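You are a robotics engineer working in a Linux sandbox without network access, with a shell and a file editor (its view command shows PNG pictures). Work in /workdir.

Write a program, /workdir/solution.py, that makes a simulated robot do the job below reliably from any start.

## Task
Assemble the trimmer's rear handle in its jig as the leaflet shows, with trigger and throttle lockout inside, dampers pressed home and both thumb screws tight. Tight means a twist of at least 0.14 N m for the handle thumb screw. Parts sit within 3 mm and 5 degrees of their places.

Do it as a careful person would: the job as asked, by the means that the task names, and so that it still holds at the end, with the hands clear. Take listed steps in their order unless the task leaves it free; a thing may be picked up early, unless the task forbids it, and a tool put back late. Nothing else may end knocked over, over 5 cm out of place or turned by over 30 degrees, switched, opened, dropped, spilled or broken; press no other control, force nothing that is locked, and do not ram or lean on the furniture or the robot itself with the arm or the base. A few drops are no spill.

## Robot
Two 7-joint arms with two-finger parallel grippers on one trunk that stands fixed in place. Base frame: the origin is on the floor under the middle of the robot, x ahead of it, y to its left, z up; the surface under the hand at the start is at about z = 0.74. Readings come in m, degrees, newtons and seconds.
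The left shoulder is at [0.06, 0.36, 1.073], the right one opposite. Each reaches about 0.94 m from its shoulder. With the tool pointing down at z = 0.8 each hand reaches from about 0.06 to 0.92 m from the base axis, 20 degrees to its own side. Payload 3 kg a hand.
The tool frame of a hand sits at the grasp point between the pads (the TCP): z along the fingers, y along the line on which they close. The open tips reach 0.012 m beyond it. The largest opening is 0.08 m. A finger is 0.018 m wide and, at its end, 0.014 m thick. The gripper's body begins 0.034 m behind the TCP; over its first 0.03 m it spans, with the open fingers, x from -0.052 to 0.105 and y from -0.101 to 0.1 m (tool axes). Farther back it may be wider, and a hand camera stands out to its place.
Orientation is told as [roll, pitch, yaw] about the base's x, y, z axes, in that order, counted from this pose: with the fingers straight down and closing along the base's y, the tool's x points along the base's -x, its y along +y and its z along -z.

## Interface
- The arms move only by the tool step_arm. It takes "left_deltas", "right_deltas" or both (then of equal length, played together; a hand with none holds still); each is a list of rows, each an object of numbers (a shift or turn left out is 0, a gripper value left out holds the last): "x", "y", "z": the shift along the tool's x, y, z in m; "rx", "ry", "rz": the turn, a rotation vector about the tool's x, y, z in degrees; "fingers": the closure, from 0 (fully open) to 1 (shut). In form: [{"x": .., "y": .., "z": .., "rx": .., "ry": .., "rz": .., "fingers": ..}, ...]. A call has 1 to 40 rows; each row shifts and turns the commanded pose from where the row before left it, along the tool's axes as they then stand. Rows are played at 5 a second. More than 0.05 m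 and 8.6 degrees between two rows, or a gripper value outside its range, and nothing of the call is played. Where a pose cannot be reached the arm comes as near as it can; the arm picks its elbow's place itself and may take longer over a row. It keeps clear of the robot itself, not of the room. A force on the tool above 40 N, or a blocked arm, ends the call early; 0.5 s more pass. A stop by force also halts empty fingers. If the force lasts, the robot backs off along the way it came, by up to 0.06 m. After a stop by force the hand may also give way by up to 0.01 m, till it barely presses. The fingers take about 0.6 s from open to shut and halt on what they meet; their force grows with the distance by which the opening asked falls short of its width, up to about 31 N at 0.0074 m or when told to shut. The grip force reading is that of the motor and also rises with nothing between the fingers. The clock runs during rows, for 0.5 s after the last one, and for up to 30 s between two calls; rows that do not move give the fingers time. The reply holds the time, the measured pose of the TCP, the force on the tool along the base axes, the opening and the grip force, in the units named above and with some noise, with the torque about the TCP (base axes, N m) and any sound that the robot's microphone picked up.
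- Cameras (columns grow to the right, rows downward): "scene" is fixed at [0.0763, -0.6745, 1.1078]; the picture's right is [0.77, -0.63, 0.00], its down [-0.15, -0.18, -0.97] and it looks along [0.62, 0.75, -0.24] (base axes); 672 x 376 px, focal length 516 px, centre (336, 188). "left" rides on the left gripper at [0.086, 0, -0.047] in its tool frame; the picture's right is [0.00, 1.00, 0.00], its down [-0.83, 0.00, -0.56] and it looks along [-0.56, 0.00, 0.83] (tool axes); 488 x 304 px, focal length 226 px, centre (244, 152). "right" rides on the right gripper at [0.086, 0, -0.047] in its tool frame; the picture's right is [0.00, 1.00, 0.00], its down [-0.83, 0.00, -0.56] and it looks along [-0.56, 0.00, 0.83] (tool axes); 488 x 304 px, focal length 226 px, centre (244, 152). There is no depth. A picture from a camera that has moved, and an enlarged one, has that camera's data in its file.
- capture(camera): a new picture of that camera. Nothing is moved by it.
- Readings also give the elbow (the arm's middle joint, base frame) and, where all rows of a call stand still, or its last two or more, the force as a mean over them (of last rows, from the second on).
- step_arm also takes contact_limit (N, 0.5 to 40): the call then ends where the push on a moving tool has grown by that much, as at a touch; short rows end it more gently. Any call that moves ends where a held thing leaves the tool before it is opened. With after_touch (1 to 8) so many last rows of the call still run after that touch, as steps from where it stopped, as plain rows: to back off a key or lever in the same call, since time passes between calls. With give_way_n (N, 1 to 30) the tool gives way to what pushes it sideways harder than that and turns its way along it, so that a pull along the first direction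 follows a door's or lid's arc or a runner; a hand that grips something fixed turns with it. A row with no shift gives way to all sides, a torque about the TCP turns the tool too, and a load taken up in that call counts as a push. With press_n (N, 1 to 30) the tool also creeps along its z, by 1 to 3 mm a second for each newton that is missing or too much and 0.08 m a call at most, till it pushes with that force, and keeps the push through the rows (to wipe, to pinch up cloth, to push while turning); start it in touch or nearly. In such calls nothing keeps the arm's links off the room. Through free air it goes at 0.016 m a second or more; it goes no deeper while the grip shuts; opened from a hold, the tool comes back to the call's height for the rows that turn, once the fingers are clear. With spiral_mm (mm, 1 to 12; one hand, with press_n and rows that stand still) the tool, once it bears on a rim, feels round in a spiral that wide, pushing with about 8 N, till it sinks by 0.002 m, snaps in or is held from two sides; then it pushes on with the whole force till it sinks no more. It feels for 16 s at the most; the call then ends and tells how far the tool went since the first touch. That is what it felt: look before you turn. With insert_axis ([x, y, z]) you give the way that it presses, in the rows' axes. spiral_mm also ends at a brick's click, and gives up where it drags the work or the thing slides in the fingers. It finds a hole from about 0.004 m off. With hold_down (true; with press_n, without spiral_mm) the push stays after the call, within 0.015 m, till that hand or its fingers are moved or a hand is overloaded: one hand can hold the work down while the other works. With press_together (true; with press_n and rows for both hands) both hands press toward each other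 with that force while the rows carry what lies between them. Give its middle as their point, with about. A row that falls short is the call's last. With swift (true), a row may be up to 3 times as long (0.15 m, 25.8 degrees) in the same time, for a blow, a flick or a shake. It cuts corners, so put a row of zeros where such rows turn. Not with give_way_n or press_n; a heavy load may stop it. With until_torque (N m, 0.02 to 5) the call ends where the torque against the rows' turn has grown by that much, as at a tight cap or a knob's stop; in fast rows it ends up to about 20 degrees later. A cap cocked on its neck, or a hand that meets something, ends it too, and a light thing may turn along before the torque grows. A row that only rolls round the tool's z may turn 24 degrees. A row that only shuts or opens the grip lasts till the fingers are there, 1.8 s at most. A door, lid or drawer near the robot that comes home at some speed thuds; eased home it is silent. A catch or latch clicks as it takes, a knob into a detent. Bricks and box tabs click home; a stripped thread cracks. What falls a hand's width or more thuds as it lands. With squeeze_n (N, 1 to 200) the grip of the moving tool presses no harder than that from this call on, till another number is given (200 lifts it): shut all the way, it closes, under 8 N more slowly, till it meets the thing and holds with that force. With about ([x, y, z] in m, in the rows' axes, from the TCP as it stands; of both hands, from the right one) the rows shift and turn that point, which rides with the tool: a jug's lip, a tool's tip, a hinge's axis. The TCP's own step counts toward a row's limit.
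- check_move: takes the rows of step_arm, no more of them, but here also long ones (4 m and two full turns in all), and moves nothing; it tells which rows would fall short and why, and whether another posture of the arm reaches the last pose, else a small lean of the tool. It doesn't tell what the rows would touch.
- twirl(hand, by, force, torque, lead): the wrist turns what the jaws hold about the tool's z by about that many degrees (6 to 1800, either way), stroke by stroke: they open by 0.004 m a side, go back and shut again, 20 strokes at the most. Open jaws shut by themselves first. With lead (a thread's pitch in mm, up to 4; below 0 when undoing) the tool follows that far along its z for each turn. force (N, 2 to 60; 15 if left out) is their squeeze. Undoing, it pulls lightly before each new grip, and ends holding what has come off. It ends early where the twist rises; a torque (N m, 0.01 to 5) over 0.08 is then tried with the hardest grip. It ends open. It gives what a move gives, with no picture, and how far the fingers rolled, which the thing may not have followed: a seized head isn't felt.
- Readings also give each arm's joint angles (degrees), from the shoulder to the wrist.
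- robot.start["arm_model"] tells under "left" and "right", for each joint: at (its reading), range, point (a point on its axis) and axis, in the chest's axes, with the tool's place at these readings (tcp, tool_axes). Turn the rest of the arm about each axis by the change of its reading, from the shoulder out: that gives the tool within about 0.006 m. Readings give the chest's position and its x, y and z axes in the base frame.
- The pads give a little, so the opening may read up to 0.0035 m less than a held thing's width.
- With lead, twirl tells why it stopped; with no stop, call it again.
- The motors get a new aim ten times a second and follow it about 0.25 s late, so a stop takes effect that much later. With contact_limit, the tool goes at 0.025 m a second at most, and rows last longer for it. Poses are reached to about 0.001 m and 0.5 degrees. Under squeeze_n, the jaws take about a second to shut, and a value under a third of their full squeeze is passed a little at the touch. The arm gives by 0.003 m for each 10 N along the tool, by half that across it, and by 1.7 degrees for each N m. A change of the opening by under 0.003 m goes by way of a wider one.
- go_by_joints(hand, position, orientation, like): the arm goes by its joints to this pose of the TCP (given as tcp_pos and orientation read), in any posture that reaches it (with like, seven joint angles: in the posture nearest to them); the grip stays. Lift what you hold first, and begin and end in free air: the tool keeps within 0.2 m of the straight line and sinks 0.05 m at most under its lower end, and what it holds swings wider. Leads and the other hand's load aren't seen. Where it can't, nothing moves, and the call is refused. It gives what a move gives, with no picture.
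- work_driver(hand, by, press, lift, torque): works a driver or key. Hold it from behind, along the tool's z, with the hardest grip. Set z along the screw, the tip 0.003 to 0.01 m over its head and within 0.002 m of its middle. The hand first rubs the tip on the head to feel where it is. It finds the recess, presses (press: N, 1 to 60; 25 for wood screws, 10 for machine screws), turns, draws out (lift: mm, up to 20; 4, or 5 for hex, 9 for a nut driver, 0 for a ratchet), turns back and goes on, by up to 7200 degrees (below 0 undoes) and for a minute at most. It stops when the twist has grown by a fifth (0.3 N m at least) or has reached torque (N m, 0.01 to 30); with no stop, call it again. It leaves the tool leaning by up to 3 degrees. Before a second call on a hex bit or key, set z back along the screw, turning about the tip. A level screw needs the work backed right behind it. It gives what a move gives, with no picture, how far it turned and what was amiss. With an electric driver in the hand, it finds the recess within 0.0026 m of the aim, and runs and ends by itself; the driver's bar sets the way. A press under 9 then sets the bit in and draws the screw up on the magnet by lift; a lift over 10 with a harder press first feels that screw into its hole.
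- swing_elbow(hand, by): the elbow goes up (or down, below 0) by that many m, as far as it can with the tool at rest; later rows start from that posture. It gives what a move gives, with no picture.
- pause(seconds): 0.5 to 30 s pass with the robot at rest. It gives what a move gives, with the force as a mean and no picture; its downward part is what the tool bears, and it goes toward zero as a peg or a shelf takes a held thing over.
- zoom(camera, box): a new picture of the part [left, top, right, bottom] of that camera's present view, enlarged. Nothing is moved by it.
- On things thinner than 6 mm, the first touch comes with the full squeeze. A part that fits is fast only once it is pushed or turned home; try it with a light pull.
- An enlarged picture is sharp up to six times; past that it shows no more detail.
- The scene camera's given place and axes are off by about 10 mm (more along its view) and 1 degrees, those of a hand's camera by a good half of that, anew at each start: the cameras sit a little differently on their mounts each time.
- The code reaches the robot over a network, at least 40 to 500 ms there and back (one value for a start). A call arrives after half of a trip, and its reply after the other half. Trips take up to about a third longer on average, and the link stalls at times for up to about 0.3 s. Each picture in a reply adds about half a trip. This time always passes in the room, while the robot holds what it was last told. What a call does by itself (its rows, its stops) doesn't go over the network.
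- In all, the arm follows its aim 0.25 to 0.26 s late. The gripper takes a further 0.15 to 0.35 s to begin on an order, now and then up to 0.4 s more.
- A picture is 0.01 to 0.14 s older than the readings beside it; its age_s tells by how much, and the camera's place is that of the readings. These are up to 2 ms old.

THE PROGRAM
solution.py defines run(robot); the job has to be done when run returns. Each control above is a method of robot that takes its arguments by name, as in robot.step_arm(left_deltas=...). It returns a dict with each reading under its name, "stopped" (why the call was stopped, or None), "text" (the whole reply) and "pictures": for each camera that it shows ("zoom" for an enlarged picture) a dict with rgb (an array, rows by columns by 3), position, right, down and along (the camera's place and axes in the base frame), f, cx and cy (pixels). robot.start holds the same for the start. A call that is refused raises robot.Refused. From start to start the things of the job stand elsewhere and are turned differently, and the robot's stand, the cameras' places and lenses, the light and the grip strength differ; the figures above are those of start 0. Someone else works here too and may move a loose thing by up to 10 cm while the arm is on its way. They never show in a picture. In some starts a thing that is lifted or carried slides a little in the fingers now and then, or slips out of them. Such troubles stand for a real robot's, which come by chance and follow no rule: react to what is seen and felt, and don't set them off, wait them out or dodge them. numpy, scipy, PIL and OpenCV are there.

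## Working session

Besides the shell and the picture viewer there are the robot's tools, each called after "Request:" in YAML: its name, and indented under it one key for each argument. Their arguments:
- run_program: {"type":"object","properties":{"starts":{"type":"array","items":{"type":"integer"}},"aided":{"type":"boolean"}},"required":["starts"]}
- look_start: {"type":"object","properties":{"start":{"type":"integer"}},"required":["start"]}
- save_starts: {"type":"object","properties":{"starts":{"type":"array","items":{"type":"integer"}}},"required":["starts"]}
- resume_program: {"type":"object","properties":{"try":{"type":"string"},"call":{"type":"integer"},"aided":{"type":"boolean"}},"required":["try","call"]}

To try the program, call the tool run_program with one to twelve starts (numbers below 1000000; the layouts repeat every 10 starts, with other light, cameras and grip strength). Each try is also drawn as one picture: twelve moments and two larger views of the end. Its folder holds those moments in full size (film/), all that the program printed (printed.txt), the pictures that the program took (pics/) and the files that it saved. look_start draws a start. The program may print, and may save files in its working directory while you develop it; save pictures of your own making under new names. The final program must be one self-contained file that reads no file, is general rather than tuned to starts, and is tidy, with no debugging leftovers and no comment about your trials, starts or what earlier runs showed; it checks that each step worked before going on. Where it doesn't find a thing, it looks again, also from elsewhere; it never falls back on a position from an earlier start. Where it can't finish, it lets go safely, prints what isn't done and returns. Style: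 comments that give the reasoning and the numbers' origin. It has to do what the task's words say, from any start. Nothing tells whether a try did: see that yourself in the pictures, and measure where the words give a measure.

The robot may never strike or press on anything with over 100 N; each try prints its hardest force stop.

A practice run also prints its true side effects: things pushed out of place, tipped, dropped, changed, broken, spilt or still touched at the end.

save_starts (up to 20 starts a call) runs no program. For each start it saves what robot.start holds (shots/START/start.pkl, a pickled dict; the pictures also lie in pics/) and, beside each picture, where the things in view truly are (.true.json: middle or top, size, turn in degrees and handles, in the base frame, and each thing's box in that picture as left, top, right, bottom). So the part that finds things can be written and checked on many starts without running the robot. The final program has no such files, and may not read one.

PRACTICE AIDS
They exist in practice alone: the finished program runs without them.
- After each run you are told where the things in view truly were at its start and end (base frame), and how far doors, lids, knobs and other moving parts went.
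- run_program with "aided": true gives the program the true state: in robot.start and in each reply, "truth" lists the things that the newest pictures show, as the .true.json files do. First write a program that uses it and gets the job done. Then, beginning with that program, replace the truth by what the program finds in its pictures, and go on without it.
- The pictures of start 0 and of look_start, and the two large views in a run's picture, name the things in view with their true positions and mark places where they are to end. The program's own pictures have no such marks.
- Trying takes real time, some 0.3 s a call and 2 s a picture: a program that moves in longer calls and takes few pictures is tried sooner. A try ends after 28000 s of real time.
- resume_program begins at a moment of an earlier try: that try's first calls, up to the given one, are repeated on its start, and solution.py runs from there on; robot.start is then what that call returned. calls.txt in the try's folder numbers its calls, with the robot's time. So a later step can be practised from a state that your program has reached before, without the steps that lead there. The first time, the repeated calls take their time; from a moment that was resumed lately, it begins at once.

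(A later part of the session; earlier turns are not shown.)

View /workdir/pics/a.png

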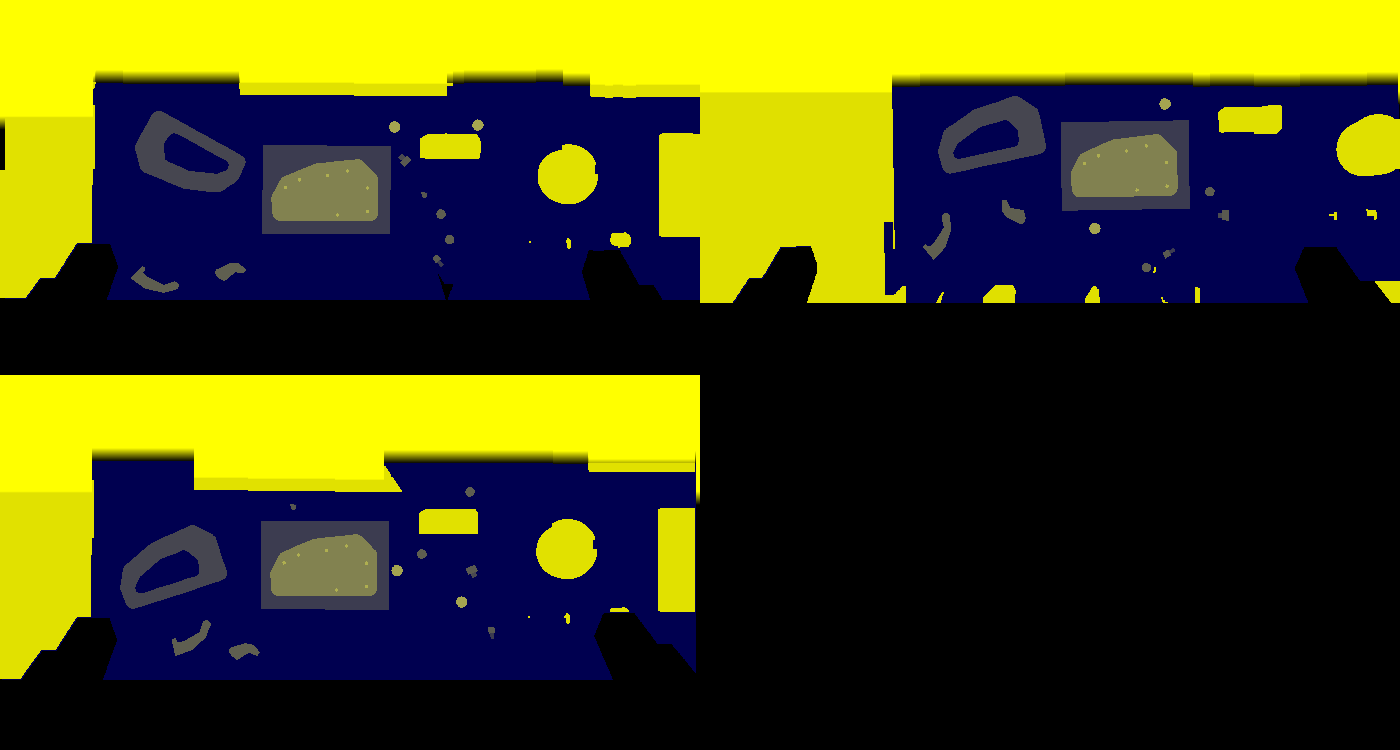

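```bash
cd /workdir; ls -la . src dev; wc -l src/*.py; cat dev/build.sh; cat dev/rec.py; cat src/a_geometry.py src/b_parts.py
```

```text
.:
total 80
drwxr-xr-x  9 agent agent  4096 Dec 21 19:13 .
drwxr-xr-x 22 root  root   4096 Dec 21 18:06 ..
drwxr-xr-x  2 agent agent  4096 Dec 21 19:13 __pycache__
drwxr-xr-x  2 agent agent  4096 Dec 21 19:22 dev
drwxr-xr-x  2 agent agent  4096 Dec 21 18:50 pics
drwxr-xr-x 13 agent agent  4096 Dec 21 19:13 runs
drwxr-xr-x 22 agent agent  4096 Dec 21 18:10 shots
-rw-r--r--  1 agent agent 37516 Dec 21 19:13 solution.py
drwxr-xr-x  2 agent agent  4096 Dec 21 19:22 src
drwxr-xr-x  3 agent agent  4096 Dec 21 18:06 start0
-rw-r--r--  1 agent agent   618 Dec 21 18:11 tab.py

dev:
total 254160
drwxr-xr-x 2 agent agent      4096 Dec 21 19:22 .
drwxr-xr-x 9 agent agent      4096 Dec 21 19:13 ..
-rw-r--r-- 1 agent agent  44034572 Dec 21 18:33 V7.pkl
-rw-r--r-- 1 agent agent      2713 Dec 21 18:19 ba.py
-rw-r--r-- 1 agent agent      2098 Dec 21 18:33 ba2.py
-rw-r--r-- 1 agent agent      3705 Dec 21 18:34 base.py
-rwxr-xr-x 1 agent agent       164 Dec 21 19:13 build.sh
-rw-r--r-- 1 agent agent       184 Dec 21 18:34 cal7.npy
-rw-r--r-- 1 agent agent      3943 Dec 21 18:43 geo.py
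-rw-r--r-- 1 agent agent      1878 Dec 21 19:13 lib.py
-rw-r--r-- 1 agent agent      1351 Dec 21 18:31 o1.py
-rw-r--r-- 1 agent agent       291 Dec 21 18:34 o2.py
-rw-r--r-- 1 agent agent      2009 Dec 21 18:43 o3.py
-rw-r--r-- 1 agent agent       977 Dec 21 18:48 o4.py
-rw-r--r-- 1 agent agent      2178 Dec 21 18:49 o5.py
-rw-r--r-- 1 agent agent       857 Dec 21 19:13 rec.py
-rw-r--r-- 1 agent agent      2615 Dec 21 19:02 s2.py
-rw-r--r-- 1 agent agent      1674 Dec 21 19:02 s3.py
-rw-r--r-- 1 agent agent      1389 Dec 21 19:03 s4.py
-rw-r--r-- 1 agent agent       877 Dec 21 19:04 s5.py
-rw-r--r-- 1 agent agent       617 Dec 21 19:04 s6.py
-rw-r--r-- 1 agent agent      4597 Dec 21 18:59 shape.py
-rw-r--r-- 1 agent agent       545 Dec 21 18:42 sheet.py
-rw-r--r-- 1 agent agent 216108128 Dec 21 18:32 sweep.npy
-rw-r--r-- 1 agent agent       322 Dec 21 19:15 t1.py
-rw-r--r-- 1 agent agent       932 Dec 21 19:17 t2.py
-rw-r--r-- 1 agent agent       669 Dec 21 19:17 t3.py
-rw-r--r-- 1 agent agent      1933 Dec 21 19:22 t4.py

src:
total 80
drwxr-xr-x 2 agent agent  4096 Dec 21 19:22 .
drwxr-xr-x 9 agent agent  4096 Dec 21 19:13 ..
-rw-r--r-- 1 agent agent  7917 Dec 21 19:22 a_geometry.py
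-rw-r--r-- 1 agent agent  4606 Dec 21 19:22 b_parts.py
-rw-r--r-- 1 agent agent 13679 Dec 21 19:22 c_vision.py
-rw-r--r-- 1 agent agent  9110 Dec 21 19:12 d_arm.py
-rw-r--r-- 1 agent agent  5243 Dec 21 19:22 e_plan.py
-rw-r--r-- 1 agent agent 20219 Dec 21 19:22 f_job.py
  178 src/a_geometry.py
   74 src/b_parts.py
  260 src/c_vision.py
  194 src/d_arm.py
   99 src/e_plan.py
  386 src/f_job.py
 1191 total
#!/bin/sh
cd /workdir; cat src/[a-z]_*.py > solution.py
for f in "$@"; do cat dev/$f.py >> solution.py; done
python3 -m py_compile solution.py && wc -l solution.py


# ---- development only: records every reply
import pickle as _pk, time as _tm, traceback as _tb, zlib as _zl
_run=run
class _Rec:
    def __init__(s,robot): s._r=robot; s.start=robot.start; s.Refused=robot.Refused; s.log=[]
    def __getattr__(s,name):
        def f(**k):
            try: r=getattr(s._r,name)(**k)
            except s._r.Refused as e: s.log.append((name,k,str(e))); raise
            s.log.append((name,k,r)); return r
        return f
def run(robot):
    rec=_Rec(robot); t=_tm.process_time()
    try: _run(rec)
    except Exception: print(_tb.format_exc())
    print('calls',len(rec.log),'cpu',round(_tm.process_time()-t,1))
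    for n,k,r in rec.log:
        if isinstance(r,dict):
            for p in r.get('pictures',{}).values(): p['rgb']=cv2.imencode('.png',p['rgb'])[1]
    _pk.dump((robot.start,rec.log),open('log.pkl','wb'))
import collections
import functools
import itertools
import math

import cv2
import numpy as np
from scipy.spatial.transform import Rotation

inv = np.linalg.inv


# ---------------------------------------------------------------- frames and solids

def frame(x=0.0, y=0.0, z=0.0, yaw=0.0, pitch=0.0):
    """A pose as a 4 x 4 matrix: pitched about y, then turned about z, then shifted."""
    c, s = math.cos(math.radians(yaw)), math.sin(math.radians(yaw))
    a, b = math.cos(math.radians(pitch)), math.sin(math.radians(pitch))
    return np.array([[c * a, -s, c * b, x], [s * a, c, s * b, y], [-b, 0, a, z], [0, 0, 0, 1]])


def nudge(six):
    """A pose from a shift and a rotation vector."""
    pose = np.eye(4)
    pose[:3, :3] = cv2.Rodrigues(np.radians(np.asarray(six[3:6], float)))[0]
    pose[:3, 3] = six[:3]
    return pose


def as_six(pose):
    return np.r_[pose[:3, 3], Rotation.from_matrix(pose[:3, :3]).as_rotvec(degrees=True)]


def raised(pose, by):
    return frame(z=by) @ pose


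def carry(pose, points):
    return np.asarray(points, float) @ pose[:3, :3].T + pose[:3, 3]


def wrap(angle):
    return (angle + 180) % 360 - 180


def yaw_of(pose):
    """The turn about the vertical, read from the y axis, which a pitch leaves alone."""
    return math.degrees(math.atan2(-pose[0, 1], pose[1, 1]))


def lean_of(pose):
    """The angle between the pose's z axis and the vertical."""
    return math.degrees(math.acos(min(1.0, pose[2, 2])))


def circle(radius, x=0.0, y=0.0, sides=32):
    angles = np.arange(sides) * 2 * np.pi / sides
    return np.c_[x + radius * np.cos(angles), y + radius * np.sin(angles)]


def box(x0, x1, y0, y1):
    return np.array([(x0, y0), (x1, y0), (x1, y1), (x0, y1)], float)


def rounded(corners):
    """A polygon from (x, y, radius) corners, each replaced by an arc of that radius."""
    corners = np.array(corners, float)
    points = []
    for before, here, after in zip(np.roll(corners, 1, 0), corners, np.roll(corners, -1, 0)):
        first = math.atan2(here[1] - before[1], here[0] - before[0])
        turn = math.radians(wrap(math.degrees(math.atan2(after[1] - here[1], after[0] - here[0]) - first)))
        radius = math.copysign(here[2], turn)
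        along = np.array([math.cos(first), math.sin(first)])
        centre = here[:2] - along * radius * math.tan(turn / 2) + radius * np.array([-along[1], along[0]])
        for angle in first + turn * np.linspace(0, 1, 7 if here[2] else 1):
            points.append(centre + radius * np.array([math.sin(angle), -math.cos(angle)]))
    return np.array(points)


def divided(outline, longest=20):
    """The outline with corners added, so that a side may leave the picture piece by piece."""
    pairs = zip(outline, np.roll(outline, -1, 0))
    return np.vstack([np.linspace(a, b, int(np.linalg.norm(b - a) // longest) + 1, False) for a, b in pairs])


def inset(outline, by):
    """The anticlockwise outline with each side moved inward."""
    side = np.roll(outline, -1, 0) - outline
    normal = np.c_[-side[:, 1], side[:, 0]] / np.linalg.norm(side, axis=1)[:, None]
    other = np.roll(normal, 1, 0)
    return outline + by * (normal + other) / (1 + (normal * other).sum(1))[:, None]


def prism(outline, bottom, top, bevel=0.0, window=None):
    """Rings (level, corner, xyz) of an upright prism with bevelled rims, and perhaps a window."""
    def ring(z, by):
        points = inset(outline, by)
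        if window is not None:  # one polygon: round the outside, across, and back round the window
            inner = inset(window, -by)[::-1]
            points = np.vstack([points, points[:1], inner[-1:], inner])
        return np.c_[points, np.full(len(points), z)]

    if not bevel:
        return np.array([ring(bottom, 0), ring(top, 0)])
    return np.array([ring(bottom, bevel), ring(bottom + bevel, 0), ring(top - bevel, 0), ring(top, bevel)])


def rod(radius, start, length, yaw, bevel=0.0):
    """Rings of a level cylinder that runs from a point toward that yaw."""
    return carry(frame(*start, yaw, 90), prism(circle(radius, sides=20), 0, length, bevel))


class Solid:
    """A union of closed bodies, each given as stacked rings; knows its silhouette from any eye."""

    def __init__(self, *bodies):
        self.bodies = bodies
        self.vertices = np.concatenate([body.reshape(-1, 3) for body in bodies])
        self.faces, edges, first = [], [], 0
        for body in bodies:
            levels, n = body.shape[:2]
            index = first + np.arange(levels * n).reshape(levels, n)
            sides = len(self.faces) + np.arange((levels - 1) * n).reshape(levels - 1, n)
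            beside = np.vstack([np.full(n, sides.max() + 1), sides, np.full(n, sides.max() + 2)])
            after = np.roll(index, -1, 1)
            self.faces += list(np.stack([index[:-1], after[:-1], after[1:], index[1:]], -1).reshape(-1, 4))
            self.faces += [index[0, ::-1], index[-1]]
            edges.append(np.stack([index, after, beside[:-1], beside[1:]], -1).reshape(-1, 4))
            edges.append(np.stack([index[:-1], index[1:], sides, np.roll(sides, 1, 1)], -1).reshape(-1, 4))
            first += levels * n
        self.edges = np.concatenate(edges)  # two vertices, then the two faces that meet there
        corners = [self.vertices[face] for face in self.faces]
        self.centres = np.array([c.mean(0) for c in corners])
        self.normals = np.array([np.cross(c, np.roll(c, -1, 0)).sum(0) for c in corners])
        low, high = self.vertices.min(0), self.vertices.max(0)
        self.middle, self.height = (low + high) / 2, high[2]
        self.radius = np.linalg.norm(self.vertices - self.middle, axis=1).max()

    def facing(self, in_camera):
        return ((inv(in_camera)[:3, 3] - self.centres) * self.normals).sum(1) > 0

    def mask(self, view, in_camera):
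        picture = np.zeros(view.shape, np.uint8)
        pixels = np.round(16 * view.pixels(carry(in_camera, self.vertices))).astype(np.int32)
        for k in np.flatnonzero(self.facing(in_camera)):
            cv2.fillPoly(picture, [pixels[self.faces[k]]], 1, shift=4)
        return picture

    def silhouette(self, view, in_camera, count):
        """Evenly spread points of the silhouette, and their outward normals in the picture."""
        facing, corners = self.facing(in_camera), view.pixels(carry(in_camera, self.vertices))
        edges = self.edges[facing[self.edges[:, 2]] != facing[self.edges[:, 3]]]
        edges = edges[view.contains(corners)[edges[:, :2]].any(1)]
        if not len(edges):
            return np.zeros((0, 3)), np.zeros((0, 2))
        flat = corners[edges[:, 1]] - corners[edges[:, 0]]
        length = np.linalg.norm(flat, axis=1) + 1e-9
        ends = np.cumsum(length)
        marks = (np.arange(count) + 0.5) * ends[-1] / count
        k = np.searchsorted(ends, marks)
        share = ((ends[k] - marks) / length[k])[:, None]
        points = self.vertices[edges[k, 0]] * share + self.vertices[edges[k, 1]] * (1 - share)
        normals = np.c_[flat[k, 1], -flat[k, 0]] / length[k, None]
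        pixels, mask = view.pixels(carry(in_camera, points)), self.mask(view, in_camera)
        ahead, behind = sample(mask, pixels + 2 * normals), sample(mask, pixels - 2 * normals)
        keep = (ahead != behind) & view.contains(pixels)
        return points[keep], np.where(ahead[:, None] > 0, -normals, normals)[keep]


def sample(picture, pixels, outside=0):
    """The picture's values at any array of (column, row) places."""
    places = np.asarray(pixels, np.float32)
    if not places.size:
        return np.zeros(places.shape[:-1], picture.dtype)
    table = places.reshape(len(places), -1, 2)
    way = cv2.INTER_LINEAR if picture.dtype == np.float32 else cv2.INTER_NEAREST
    values = cv2.remap(picture, table, None, way, borderMode=cv2.BORDER_CONSTANT, borderValue=outside)
    return values.reshape(places.shape[:-1] + picture.shape[2:])


# ---------------------------------------------------------------- the handle and its parts
# All sizes were measured on the parts by triangulation with the hand cameras. The jig's frame has x
# along the handle toward its dampers, y toward the lockout, and z = 0 on the board. Each part's frame
# has its origin on its axis (or pivot) at its foot.

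BOARD = 12.0  # the jig board's top over the table
FLOOR = 3.0  # the lower shell's floor, on which the inner parts stand
WALL = 14.0  # the height of either shell
OUTLINE = divided(rounded([(x, y, 16) for x, y in [
    (101, -62), (101, 26), (66, 62), (-25, 52), (-92, 24), (-112, -14), (-109, -62)]]))
WINDOW = divided(rounded([(x, y, 11.5) for x, y in [
    (48, -38), (54, -9), (36, 20), (-19, 16), (-70, -6), (-84, -22), (-83, -38)]]))
WALL_GAPS = [(-55, 22, 30, 70), (18, 44, 5, 25), (76, 92, 34, 55), (95, 105, -27, -11)]  # x and y ranges
INSERTS = [(65, -19), (-96, -34)]  # the brass nuts for the thumb screws; their tops are level with the wall
PINS = [(80, 4), (80, -43), (0, 29), (40, 38), (-56, 20), (20, -50), (-84.5, 4.5)]
PIN_TOP = 23.0
JIG = Solid(prism(box(-130, 125, -88, 88), -BOARD, 0), prism(OUTLINE, 0, WALL),
            *[prism(circle(3, x, y, 8), 0, PIN_TOP) for x, y in PINS])


class Kind:
    """What is known of a sort of part.

    colour: its class in COLOURS.  entry: how far over its seat it first meets its pin or pocket.
    grips: (x, y, direction of closing, width, cost) of the places where the fingers may take it.
    tips: heights of the fingertips over its foot; the higher one clears the lower shell's wall.
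    any_yaw: whether its turn doesn't matter.
    """

    def __init__(self, name, solid, colour, entry=0.0, grips=(), tips=(4.0, 12.0), any_yaw=False):
        self.name, self.solid, self.colour, self.entry = name, solid, colour, entry
        self.grips, self.tips, self.any_yaw = grips, tips, any_yaw


def all_round(width):
    return [(0, 0, direction, width, 0) for direction in range(0, 180, 15)]


def lever(corners):
    return Solid(prism(rounded(corners), 0, 19, 0.5), prism(circle(7.95), 0, 19, 0.5))


LOWER_SHELL = Kind("lower shell", Solid(prism(OUTLINE, 0, WALL, window=WINDOW)), "grey")
DAMPER = Kind("damper", Solid(prism(circle(9), 0, 19, 1.4)), "blue", 17, all_round(18), any_yaw=True)
GUIDE = Kind("cable guide", Solid(prism(box(-6, 6, -6, 6), 0, 18, 0.3), rod(3.3, (0, 0, 8.9), 18.1, 0, 0.7)),
             "yellow", 11, [(0, 0, 90, 12, 0), (0, 0, 0, 12, 0)], (4.0, 13.1))
SWITCH = Kind("stop switch", Solid(prism(box(-9.9, 9.9, -6.5, 6.5), 0, 18, 0.3),
                                   prism(box(-4.8, 4.8, 5, 15.7), 2.6, 14.9, 0.8)),
              "red", 11, [(0, 0, 0, 20, 0)])
COIL = Solid(prism(circle(5.2), 0.8, 17.6, 0.5))
LEGS = [((4.8, 0, 17.3), 90), ((4.8, 0, 0.9), -90)]  # where each leg leaves the coil, and its direction
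SPRING = Kind("return spring", Solid(*COIL.bodies, *[rod(0.7, start, 6, way) for start, way in LEGS]),
              "steel", 20, all_round(11))
TRIGGER = Kind("trigger", lever([(-4.4, 8, 2), (-19, 2.1, 2), (-19.2, -25.8, 0), (-32.1, -36.7, 2),
                                 (-30.1, -44.9, 2), (-10.1, -41.1, 2), (0.9, -28.2, 2), (7.9, -1, 0)]),
               "yellow", 20, [(-7.4, -12, -7, 23.5, 0)])
LOCKOUT = Kind("throttle lockout", lever([(-7, 3.7, 0), (7, -3, 0), (17, 13, 0), (52, 23, 0), (64.9, 21.9, 0),
                                          (66, 13, 2), (74, 13.1, 2), (75, 47, 2), (40, 43.1, 2), (8.1, 25.3, 2)]),
               "red", 20, [(6.2, 9.8, -33.5, 15.3, 0), (33, 28.5, -68, 21, 1)])
UPPER_SHELL = Kind("upper shell", Solid(prism(OUTLINE, 0, WALL, 1.2, WINDOW)), "grey", 10,
                   [(x, -50, 90, 24, abs(x + 5) / 30) for x in (-60, -40, -20, 0, 25)]
                   + [(-97, -30, 3, 26.5, 3), (76, -23, -6, 50, 3), (-50, 22, 113, 36, 2)], (1.8,))
KNOB = 24.0  # the shank's length, under the 10 mm high knob
SCREW = Kind("thumb screw", Solid(prism(circle(10.9), KNOB + 0.3, KNOB + 9, 1.0)), "black", WALL, all_round(22),
             (KNOB - 4, KNOB + 1), any_yaw=True)

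# The leaflet's steps 2 to 9 (step 1, the lower shell, is in the jig): each part and its seat.
# A screw's seat is where it stands on its nut before it is turned.
STEPS = [(DAMPER, frame(80, 4, FLOOR)), (DAMPER, frame(80, -43, FLOOR)),
         (GUIDE, frame(91.55, -18.9, FLOOR)), (SWITCH, frame(75.9, 36.6, FLOOR, -45.8)),
         (SPRING, frame(0, 29, FLOOR)), (TRIGGER, frame(40, 38, FLOOR)), (LOCKOUT, frame(-56, 20, FLOOR)),
         (UPPER_SHELL, frame(0, 0, WALL))] + [(SCREW, frame(x, y, WALL)) for x, y in INSERTS]
```

```bash
cd /workdir; cat src/c_vision.py src/d_arm.py
```

```text
# ---------------------------------------------------------------- seeing
# Colours are told by log(red / green) and log(blue / green), less those of the table in the same
# picture; that takes out exposure, shadow and the camera's colour cast. Each class is a score of
# those two and of the log brightness, with the scores at which it begins and at which it is sure.

COLOURS = {
    "blue": (lambda a, b, light: b - a, 0.7, 1.3),
    "red": (lambda a, b, light: a, 0.22, 0.6),
    "yellow": (lambda a, b, light: -b - np.maximum(a, -3 * a - 0.3), 0.12, 0.5),
    "grey": (lambda a, b, light: np.minimum(b, 1.2 - b), 0.04, 0.3),
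    "steel": (lambda a, b, light: np.minimum(b - a, 1.2 - b) / 1.5, 0.03, 0.2),
    "black": (lambda a, b, light: -light, 0.4, 1.1),
}


def chroma(rgb):
    logs = np.log(cv2.GaussianBlur(rgb.astype(np.float32), (0, 0), 0.7) + 4)
    return np.dstack([logs[..., 0] - logs[..., 1], logs[..., 2] - logs[..., 1], logs.mean(2)])


class Lens:
    """A pinhole: picture size, focal length and centre."""

    def __init__(self, shape, f, centre):
        self.shape, self.f, self.centre = shape, f, np.asarray(centre, float)

    def pixels(self, points):
        return self.centre + self.f * points[..., :2] / np.maximum(points[..., 2:], 1.0)

    def contains(self, pixels):
        return ((pixels >= 0) & (pixels <= np.array(self.shape[::-1]) - 1)).all(-1)


class View(Lens):
    """A hand camera's picture (one, or four tiles of one) and the pose it was taken from."""

    def __init__(self, arm, tiles):
        first = tiles[0]
        self.tiles = [chroma(tile["rgb"]) for tile in tiles]
        super().__init__(self.joined(self.tiles).shape[:2], first["f"], (first["cx"] - 0.5, first["cy"] - 0.5))
        self.arm, self.opening, self.told = arm, arm.opening, np.eye(4)
        axes = np.array([first["right"], first["down"], first["along"]], float).T
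        self.told[:3, :3] = Rotation.from_matrix(axes).as_matrix()
        self.told[:3, 3] = 1000 * np.asarray(first["position"])
        self.tool_told = arm.told
        self.relative = self.hidden = None

    @staticmethod
    def joined(tiles):
        return tiles[0] if len(tiles) == 1 else np.vstack([np.hstack(tiles[:2]), np.hstack(tiles[2:])])

    @property
    def camera(self):
        return self.arm.base @ self.told @ self.arm.mount

    @property
    def tool(self):
        return self.arm.base @ self.tool_told

    def project(self, points):
        return self.pixels(carry(inv(self.camera), points))

    def on_level(self, pixel, z):
        camera = self.camera
        ray = camera[:3, :3] @ np.r_[(np.asarray(pixel) - self.centre) / self.f, 1]
        return camera[:3, 3] + ray * (z - camera[2, 3]) / min(ray[2], -0.05)

    def colours(self):
        """Both chromas and the brightness against the table's; each tile has its own exposure."""
        if self.relative is None:
            tiles = []
            for tile in self.tiles:
                few = tile[::4, ::4].reshape(-1, 3)
                table = few[np.abs(few[:, :2] - self.arm.table_colour).max(1) < 0.13]
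                plenty = len(table) > 0.15 * len(few)
                level = np.median(table, 0) if plenty else np.r_[self.arm.table_colour, np.percentile(few[:, 2], 75)]
                tiles.append(tile - level.astype(np.float32))
            self.relative = self.joined(tiles)
        return cv2.split(self.relative)

    def fingers(self):
        """Where the fingers are in the picture, with a margin that is wide until the camera is calibrated."""
        margin = 0.8 if self.arm.calibrated else 12
        if self.hidden is None or self.hidden[0] != margin:
            bodies = [prism(box(-9.5 - margin, 9.5 + margin, *sorted([side * (self.opening / 2 - margin), side * (
                self.opening / 2 + thick + margin)])), -30, end + margin)
                for side in (-1, 1) for thick, end in ((15.5, 12), (22, -7))]
            self.hidden = margin, Solid(*bodies).mask(self, inv(self.camera) @ self.tool) > 0
        return self.hidden[1]

    def likeness(self, colour, scale=1.0):
        """From 0 to 1, how much each pixel is of that colour; NaN behind the fingers. scale is in px/mm."""
        score, low, high = COLOURS[colour]
        a, b, light = self.colours()
        picture = (score(a, b, light) - low) / (high - low)
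        if colour == "steel":  # the coil mirrors the table, but its 2 mm stripes give it away
            kernel = cv2.getStructuringElement(cv2.MORPH_ELLIPSE, (2 * int(1.1 * scale) + 3,) * 2)
            stripes = cv2.morphologyEx(light, cv2.MORPH_CLOSE, kernel) - cv2.morphologyEx(light, cv2.MORPH_OPEN, kernel)
            picture = np.maximum(picture, (stripes - 0.1) / 0.3)
        picture = picture.clip(0, 1).astype(np.float32)
        picture[self.fingers()] = np.nan
        return picture

    def scale(self, point):
        return self.f / max(20.0, carry(inv(self.camera), point)[2])


def find_edges(likeness, pixels, normals, reach):
    """Along each normal, the offset of the steepest fall in likeness, and its height (NaN if hidden)."""
    offsets = np.arange(-reach - 2, reach + 3.0)
    profile = sample(likeness, pixels[:, None] + offsets[:, None] * normals[:, None], np.nan)
    fall = (profile[:, :-4] + profile[:, 1:-3] - profile[:, 3:-1] - profile[:, 4:]) / 2
    hidden = np.isnan(fall[:, reach])
    fall = np.nan_to_num(fall)
    k = np.clip(np.argmax(fall * (1 - 0.4 * (offsets[2:-2] / reach) ** 2), 1), 1, 2 * reach - 1)
    before, peak, after = (fall[np.arange(len(k)), k + j] for j in (-1, 0, 1))
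    fine = np.clip(0.5 * (before - after) / np.minimum(before - 2 * peak + after, -1e-6), -1, 1)
    return k - reach + fine, np.where(hidden, np.nan, peak)


def fit(kind, views, in_cameras, spread, reach, trusted=None):
    """Moves the part's silhouette onto the edges of its colour.

    in_cameras(x) gives the part's pose in each view's camera; x starts at zero and is expected within
    spread. reach is the first search range in mm. Returns x and the share of the silhouette that
    then lies on an edge.
    """
    spread = np.asarray(spread, float)
    x, steps = np.zeros(len(spread)), 0.01 * np.eye(len(spread))
    pictures = [view.likeness(kind.colour, view.f / max(20.0, pose[2, 3])) for view, pose in zip(views, in_cameras(x))]
    for halvings in (0, 0.5, 1, 2, 3, 4, 9, 9):
        poses, shifted = in_cameras(x), [in_cameras(x + step) for step in steps]
        slopes, misses, ranges, looked = [], [], [], 0
        for k, (view, pose) in enumerate(zip(views, poses)):
            points, normals = kind.solid.silhouette(view, pose, int(200 + 6 * kind.solid.radius))
            if trusted:
                points, normals = points[trusted(points)], normals[trusted(points)]
            if not len(points):
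                continue
            pixels, seen = view.pixels(carry(pose, points)), carry(pose, points)
            span = int(np.clip(reach / 2 ** halvings * view.f / np.median(seen[:, 2]), 3, 60))
            offset, height = find_edges(pictures[k], pixels, normals, span)
            looked += np.isfinite(height).sum()
            good = height > 0.25
            moved = np.stack([view.pixels(carry(other[k], points)) - pixels for other in shifted], 1) / 0.01
            # The last unknown is how much the colour's edge lies outside the true one, in pixels.
            slopes.append(np.c_[(moved * normals[:, None]).sum(2), np.ones(len(points))][good])
            misses.append(offset[good])
            ranges.append(np.full(good.sum(), span))
        if sum(map(len, misses)) < 20:
            return x, 0.0
        slopes, misses, ranges = np.vstack(slopes), np.concatenate(misses), np.concatenate(ranges)
        prior, change = np.r_[1 / spread ** 2, 1 / 0.5 ** 2], np.zeros(len(x) + 1)
        for _ in range(5):
            # Neighbouring points err together, so some twenty of them count as one.
            weights = 0.05 / (0.2 * ranges) ** 2 / (1 + ((misses - slopes @ change) / (0.45 * ranges)) ** 2) ** 2
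            weights *= (ranges / 3) ** 1.5
            weighted = slopes.T * weights
            change = np.linalg.solve(weighted @ slopes + np.diag(prior), weighted @ misses - prior * np.r_[x, 0])
        x = x + change[:-1]
    return x, (np.abs(misses - slopes @ change) < 1.8).sum() / looked


def match(kind, view, likeness, pixel, size, rests):
    """The best of the part's resting poses near a blob: (likeness inside less around it, pose)."""
    scale = view.scale(view.on_level(pixel, rests[0][2, 3]))
    shrink = min(1.0, 28 / (kind.solid.radius * scale))
    half = int(1.45 * kind.solid.radius * scale * shrink) + 5
    roam = int(max(0.25 * half, 0.5 * size * shrink - 0.5 * half))
    warp = np.array([[shrink, 0, half + roam - shrink * pixel[0]], [0, shrink, half + roam - shrink * pixel[1]]])
    patch = cv2.warpAffine(likeness, warp, (2 * (half + roam) + 1,) * 2, borderValue=np.nan)
    patch = np.nan_to_num(patch, nan=0.3)
    lens = Lens((2 * half + 1,) * 2, view.f * shrink, (view.centre - pixel) * shrink + half)

    def placed(rest, at):
        middle = carry(rest, kind.solid.middle)
        return frame(*(view.on_level(at, middle[2]) - middle)) @ rest

    best = -1.0, None
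    for rest in rests:
        inside = kind.solid.mask(lens, inv(view.camera) @ placed(rest, pixel))
        around = cv2.dilate(inside, np.ones((3, 3)), iterations=3) - inside
        if inside.any() and around.any():
            scores = cv2.matchTemplate(patch, (inside / inside.sum() - around / around.sum()).astype(np.float32),
                                       cv2.TM_CCORR)
            _, score, _, at = cv2.minMaxLoc(scores)
            if score > best[0]:
                best = score, placed(rest, pixel + (np.array(at) - roam) / shrink)
    return best


def detect_spring(view, level):
    """The spring's sides mirror the table, so it is found by its top: a grey ring round a dark bore."""
    spacing, top = 0.7, level + LEGS[0][0][2]
    x, y = view.on_level(view.centre, top)[:2]
    extent = min(400, (view.camera[2, 3] - top) * 1.2 * view.shape[1] / 2 / view.f)
    steps = np.arange(-extent, extent, spacing)
    spots = np.stack(np.broadcast_arrays(x + steps[np.abs(steps) < 260, None], y + steps, top), -1)
    a, b, light = view.colours()
    pixels = view.project(spots)
    grey, light = sample(np.where(view.fingers(), 0, np.minimum(b - a, 0.5)), pixels), sample(light, pixels)
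    distance = np.hypot(*np.mgrid[-14:15, -14:15]) * spacing

    def mean(picture, inner, outer):
        kernel = ((distance >= inner) & (distance < outer)).astype(np.float32)
        return cv2.filter2D(picture, -1, kernel / kernel.sum())

    score = np.minimum((mean(light, 4, 5.2) - mean(light, 0, 3)) / 1.0,
                       (mean(grey, 4, 5.2) - np.abs(mean(grey, 7.5, 9.8))) / 0.2)
    peaks = np.argwhere((score > 0.3) & (score == cv2.dilate(score, np.ones((15, 15)))))
    return [(min(1.0, 0.3 + score[i, j] / 2), frame(*spots[i, j, :2], level)) for i, j in peaks]


def detect(kind, view, level):
    """Every place in a wide view where the part may stand on that level, as (score, pose)."""
    if kind is SPRING:
        return detect_spring(view, level)
    likeness = view.likeness(kind.colour)
    blobs = cv2.morphologyEx((likeness > 0.5).astype(np.uint8), cv2.MORPH_CLOSE, np.ones((3, 3)))
    _, _, stats, centres = cv2.connectedComponentsWithStats(blobs)
    rests = [frame(z=level, yaw=yaw) for yaw in ([0] if kind.any_yaw else range(0, 360, 10))]
    found = []
    for (_, _, width, height, area), pixel in zip(stats[1:], centres[1:]):
        disc = np.pi * (kind.solid.radius * view.scale(view.on_level(pixel, level))) ** 2
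        if 0.12 * disc < area < 2.5 * disc:
            score, pose = match(kind, view, likeness, pixel, max(width, height), rests)
            if score > 0.45:
                found.append((score, pose))
    return found


def refine(kind, views, pose, reach=6.0, spread=(5, 5, 1, 0.01, 0.01, 10), axes=np.eye(4)):
    """The part's pose fitted to the views, and the share of its silhouette that fits. spread is how
    far the pose may be off along and about these axes, through the part's middle."""
    centre = axes.copy()
    centre[:3, 3] = carry(pose, kind.solid.middle)
    cameras = [inv(view.camera) @ centre for view in views]
    rest = inv(centre) @ pose
    x, share = fit(kind, views, lambda x: [camera @ nudge(x) @ rest for camera in cameras], spread, reach)
    return centre @ nudge(x) @ rest, share


def turn_spring(views, pose):
    """The spring's pose, turned about its axis so that its legs lie where the pictures show thin steel."""
    yaws = np.arange(0, 360, 1.5)
    legs = np.vstack([carry(frame(*start, way), [(along, 0, 0) for along in np.arange(0, 8.1, 0.5)])
                      for start, way in LEGS])
    weights = np.tile(np.where(np.arange(0, 8.1, 0.5) < 6.3, 1.0, -0.5), 2)  # no steel beyond a leg's end
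    points = np.array([carry(pose @ frame(yaw=yaw), legs) for yaw in yaws])
    evidence = np.zeros(len(yaws))
    for view in views:
        scale = view.scale(pose[:3, 3])
        picture = view.likeness("steel", scale)
        picture -= cv2.blur(np.nan_to_num(picture) * (1 - COIL.mask(view, inv(view.camera) @ pose)), (int(5 * scale),) * 2)
        coil = cv2.dilate(COIL.mask(view, inv(view.camera) @ pose), np.ones((2 * int(0.6 * scale) + 1,) * 2))
        picture = cv2.GaussianBlur(np.where(coil, 0.2, np.nan_to_num(picture, nan=0.2)).astype(np.float32), (0, 0), 0.3 * scale)
        evidence += (sample(picture, view.project(points), 0.2) - 0.2) @ weights
    return pose @ frame(yaw=yaws[np.argmax(evidence)])


# ---------------------------------------------------------------- moving

FINGERS_DOWN = np.diag([-1.0, 1.0, -1.0, 1.0])
CAMERA = np.array([86.0, 0.0, -47.0])  # the hand camera in the tool frame; it looks 34 degrees toward the fingers
SIGHT = np.array([-0.56, 0.0, 0.83])
TABLE = 740.0
CRUISE = TABLE + 100  # the TCP's least height on the way: what it holds then clears the bench's tallest things


class Trouble(Exception):
    """A step did not go as planned; the job decides whether to try it again."""


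def hand(x, y, z, yaw=0.0, pitch=0.0):
    """A tool pose. A positive pitch raises the camera's side and points the fingers that way."""
    return frame(x, y, z, yaw, pitch) @ FINGERS_DOWN


def pitch_of(tool):
    return math.degrees(math.atan2(tool[2, 0], -tool[2, 2]))


class Link:
    """The robot and its latest reply."""

    def __init__(self, robot):
        self.robot, self.reply = robot, robot.start

    def call(self, control, **arguments):
        try:
            reply = getattr(self.robot, control)(**arguments)
        except self.robot.Refused as refusal:
            raise Trouble(f"{control} was refused: {refusal}") from refusal
        self.reply = {**self.reply, **reply}
        return reply


class Arm:
    def __init__(self, link, side):
        self.link, self.side = link, side
        self.sign = 1 if side == "left" else -1
        self.shoulder = np.array([60.0, 360.0 * self.sign, 1073.0])
        self.mount = np.eye(4)  # the true camera in the frame of the told one
        self.base = np.eye(4)  # from this arm's readings to the frame that both arms share
        self.calibrated, self.table_colour = False, None

    def read(self, name):
        return self.link.reply[f"{self.side}_{name}"]

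    @property
    def told(self):
        pose = frame(*(1000 * np.array(self.read("tcp_pos"))))
        pose[:3, :3] = Rotation.from_euler("xyz", self.read("orientation"), degrees=True).as_matrix()
        return pose @ FINGERS_DOWN

    @property
    def pose(self):
        return self.base @ self.told

    @property
    def opening(self):
        return 1000 * self.read("opening")

    def stretch(self, tools):
        """The wrist's distance from the shoulder, 719 mm at the most by the arm's model: the wrist lies
        207 mm behind the TCP and 88 mm off the tool's axis."""
        axis = tools[..., :3, 2]
        flange = tools[..., :3, 3] - 207 * axis - self.shoulder
        along = (flange * axis).sum(-1)
        return np.hypot(np.linalg.norm(flange - along[..., None] * axis, axis=-1) - 88, along)

    def twist(self, tools):
        """The last joint's turn from the middle of its range, which ends 164 degrees either way."""
        bearing = np.arctan2(tools[..., 1, 3] - self.shoulder[1], tools[..., 0, 3] - self.shoulder[0])
        return wrap(np.degrees(np.arctan2(-tools[..., 0, 1], tools[..., 1, 1]) - bearing) + 45 * self.sign)

    def reaches(self, tools):
        return (self.stretch(tools) < 713) & (np.abs(self.twist(tools)) < 152)

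    def rows(self, poses, step=45.0):
        """Rows that lead in straight lines from the present pose through these."""
        rows, now = [], self.pose
        for pose in poses:
            change = as_six(inv(now) @ pose)
            count = int(max(np.linalg.norm(change[:3]) / step, np.linalg.norm(change[3:]) / 8)) + 1
            for k in range(count):
                shift = nudge(change * k / count)[:3, :3].T @ change[:3] / count / 1000
                rows.append(dict(zip(("x", "y", "z", "rx", "ry", "rz"), map(float, [*shift, *change[3:] / count]))))
            now = pose
        return rows

    def play(self, rows, **options):
        """Plays the rows; returns why they stopped early, or None."""
        for first in range(0, len(rows), 40):
            reply = self.link.call("step_arm", **{f"{self.side}_deltas": rows[first:first + 40]}, **options)
            if reply["stopped"]:
                return reply["stopped"]
        return None

    def miss(self, pose):
        """How far the tool is from the pose: the shift along the base's axes, and the angle."""
        return pose[:3, 3] - self.pose[:3, 3], np.linalg.norm(as_six(inv(self.pose) @ pose)[3:])

    def move(self, *poses, opening=None, step=45.0):
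        """Moves through free air."""
        for _ in range(3):
            rows = self.rows(poses, step) + [{"z": 0.0}]
            if opening is not None:
                rows[0]["fingers"] = 1 - opening / 80
            stopped = self.play(rows)
            if stopped:
                raise Trouble(f"the {self.side} arm {stopped}")
            shift, angle = self.miss(poses[-1])
            if np.linalg.norm(shift) < 2.5 and angle < 1.5:
                return
            if np.linalg.norm(shift) > 25 or angle > 15:
                break
            poses = poses[-1:]
        raise Trouble(f"the {self.side} arm fell {np.linalg.norm(shift):.0f} mm and {angle:.0f} degrees short")

    def align(self, pose, within, point=(0, 0, 0), tries=12):
        """Brings a point of the tool over its place. The joints stick and slip by about a millimetre,
        but the readings are ten times finer, so part of the miss is made up until it is small."""
        for _ in range(tries):
            shift, angle = self.miss(pose)
            if np.linalg.norm((carry(pose, point) - carry(self.pose, point))[:2]) < within \
                    and abs(shift[2]) < 1 and angle < 0.7:
                return
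            self.play(self.rows([self.pose @ nudge(0.6 * as_six(inv(self.pose) @ pose))]))

    def route(self, goal, load=None):
        """Poses up, across and down to the goal. The turn goes the way the last joint allows, and the
        way is drawn in where it would leave the reach or swing the load (points in the tool's frame)
        out toward the leaflet."""
        start = self.pose
        height = max(start[2, 3], goal[2, 3], CRUISE)
        bearings = [math.degrees(math.atan2(*(pose[:2, 3] - self.shoulder[:2])[::-1])) for pose in (start, goal)]
        turn = self.twist(goal) - self.twist(start) + bearings[1] - bearings[0]
        lean = pitch_of(goal) - pitch_of(start)
        distance = np.linalg.norm(goal[:2, 3] - start[:2, 3])
        if distance < 15 and abs(turn) < 10 and abs(lean) < 5:
            return [goal]
        poses = [raised(start, min(CRUISE, height) - start[2, 3])] if start[2, 3] < CRUISE - 5 else []
        low, high = max(start[2, 3], CRUISE), max(goal[2, 3], CRUISE)
        count = int(max(distance / 42, math.hypot(turn, lean) / 7.5)) + 1
        for share in np.arange(1, count + 1) / count:
            x, y = start[:2, 3] + share * (goal[:2, 3] - start[:2, 3])
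            pose = hand(x, y, low + share * (high - low), yaw_of(start) + share * turn, pitch_of(start) + share * lean)
            if load is not None:
                limit = max(carry(start, load)[:, 0].max(), carry(goal, load)[:, 0].max())
                pose[0, 3] -= max(0.0, carry(pose, load)[:, 0].max() - max(limit, 930))
            while self.stretch(pose) > 714:
                pose[:2, 3] += 0.005 * (self.shoulder[:2] - pose[:2, 3])
            poses.append(pose)
        return poses + [goal]

    def travel(self, goal, load=None, opening=None):
        self.move(*self.route(goal, load), opening=opening)

    def park(self):
        """Out of the other arm's way and out of the light."""
        goal = hand(430, 470 * self.sign, 940, yaw_of(self.pose))
        goal = hand(*goal[:3, 3], yaw_of(goal) + np.clip(self.twist(goal), -120, 120) - self.twist(goal))
        if np.linalg.norm(self.miss(goal)[0]) > 20:
            self.travel(goal)

    def set_opening(self, opening, **options):
        self.play([{"fingers": float(np.clip(1 - opening / 80, 0, 1))}], **options)

    def zoom(self, left, top, width, height):
        reply = self.link.call("zoom", camera=self.side, box=[int(left), int(top), int(left + width), int(top + height)])
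        return reply["pictures"]["zoom"]

    def look_wide(self):
        return View(self, [self.zoom(left, top, 244, 152) for top in (0, 152) for left in (0, 244)])

    def look(self, points, margin=6.0):
        """A picture enlarged as far as these points, with a margin in mm, still fit into it."""
        told = self.link.robot.start["pictures"][self.side]
        camera = self.pose @ frame(*CAMERA) @ nudge([0, 0, 0, 0, -34, 0]) @ frame(yaw=90) @ self.mount
        seen = carry(inv(camera), points)
        pixels = Lens((304, 488), told["f"], (244, 152)).pixels(seen).clip(0, (488, 304))
        low, high = pixels.min(0), pixels.max(0)
        need = (high - low + 2 * margin * told["f"] / np.median(seen[:, 2])) / (61, 38)
        size = np.clip(np.ceil(need.max()), 2, 8) * np.array([61, 38])
        return View(self, [self.zoom(*np.round((low + high - size) / 2).clip(0, (488, 304) - size), *size)])


def eye_on(point, yaw, pitch, distance):
    """The tool pose whose camera looks straight at the point from that distance."""
    turned = hand(0, 0, 0, yaw, pitch)
    return frame(*(point - carry(turned, CAMERA + distance * SIGHT))) @ turned
```

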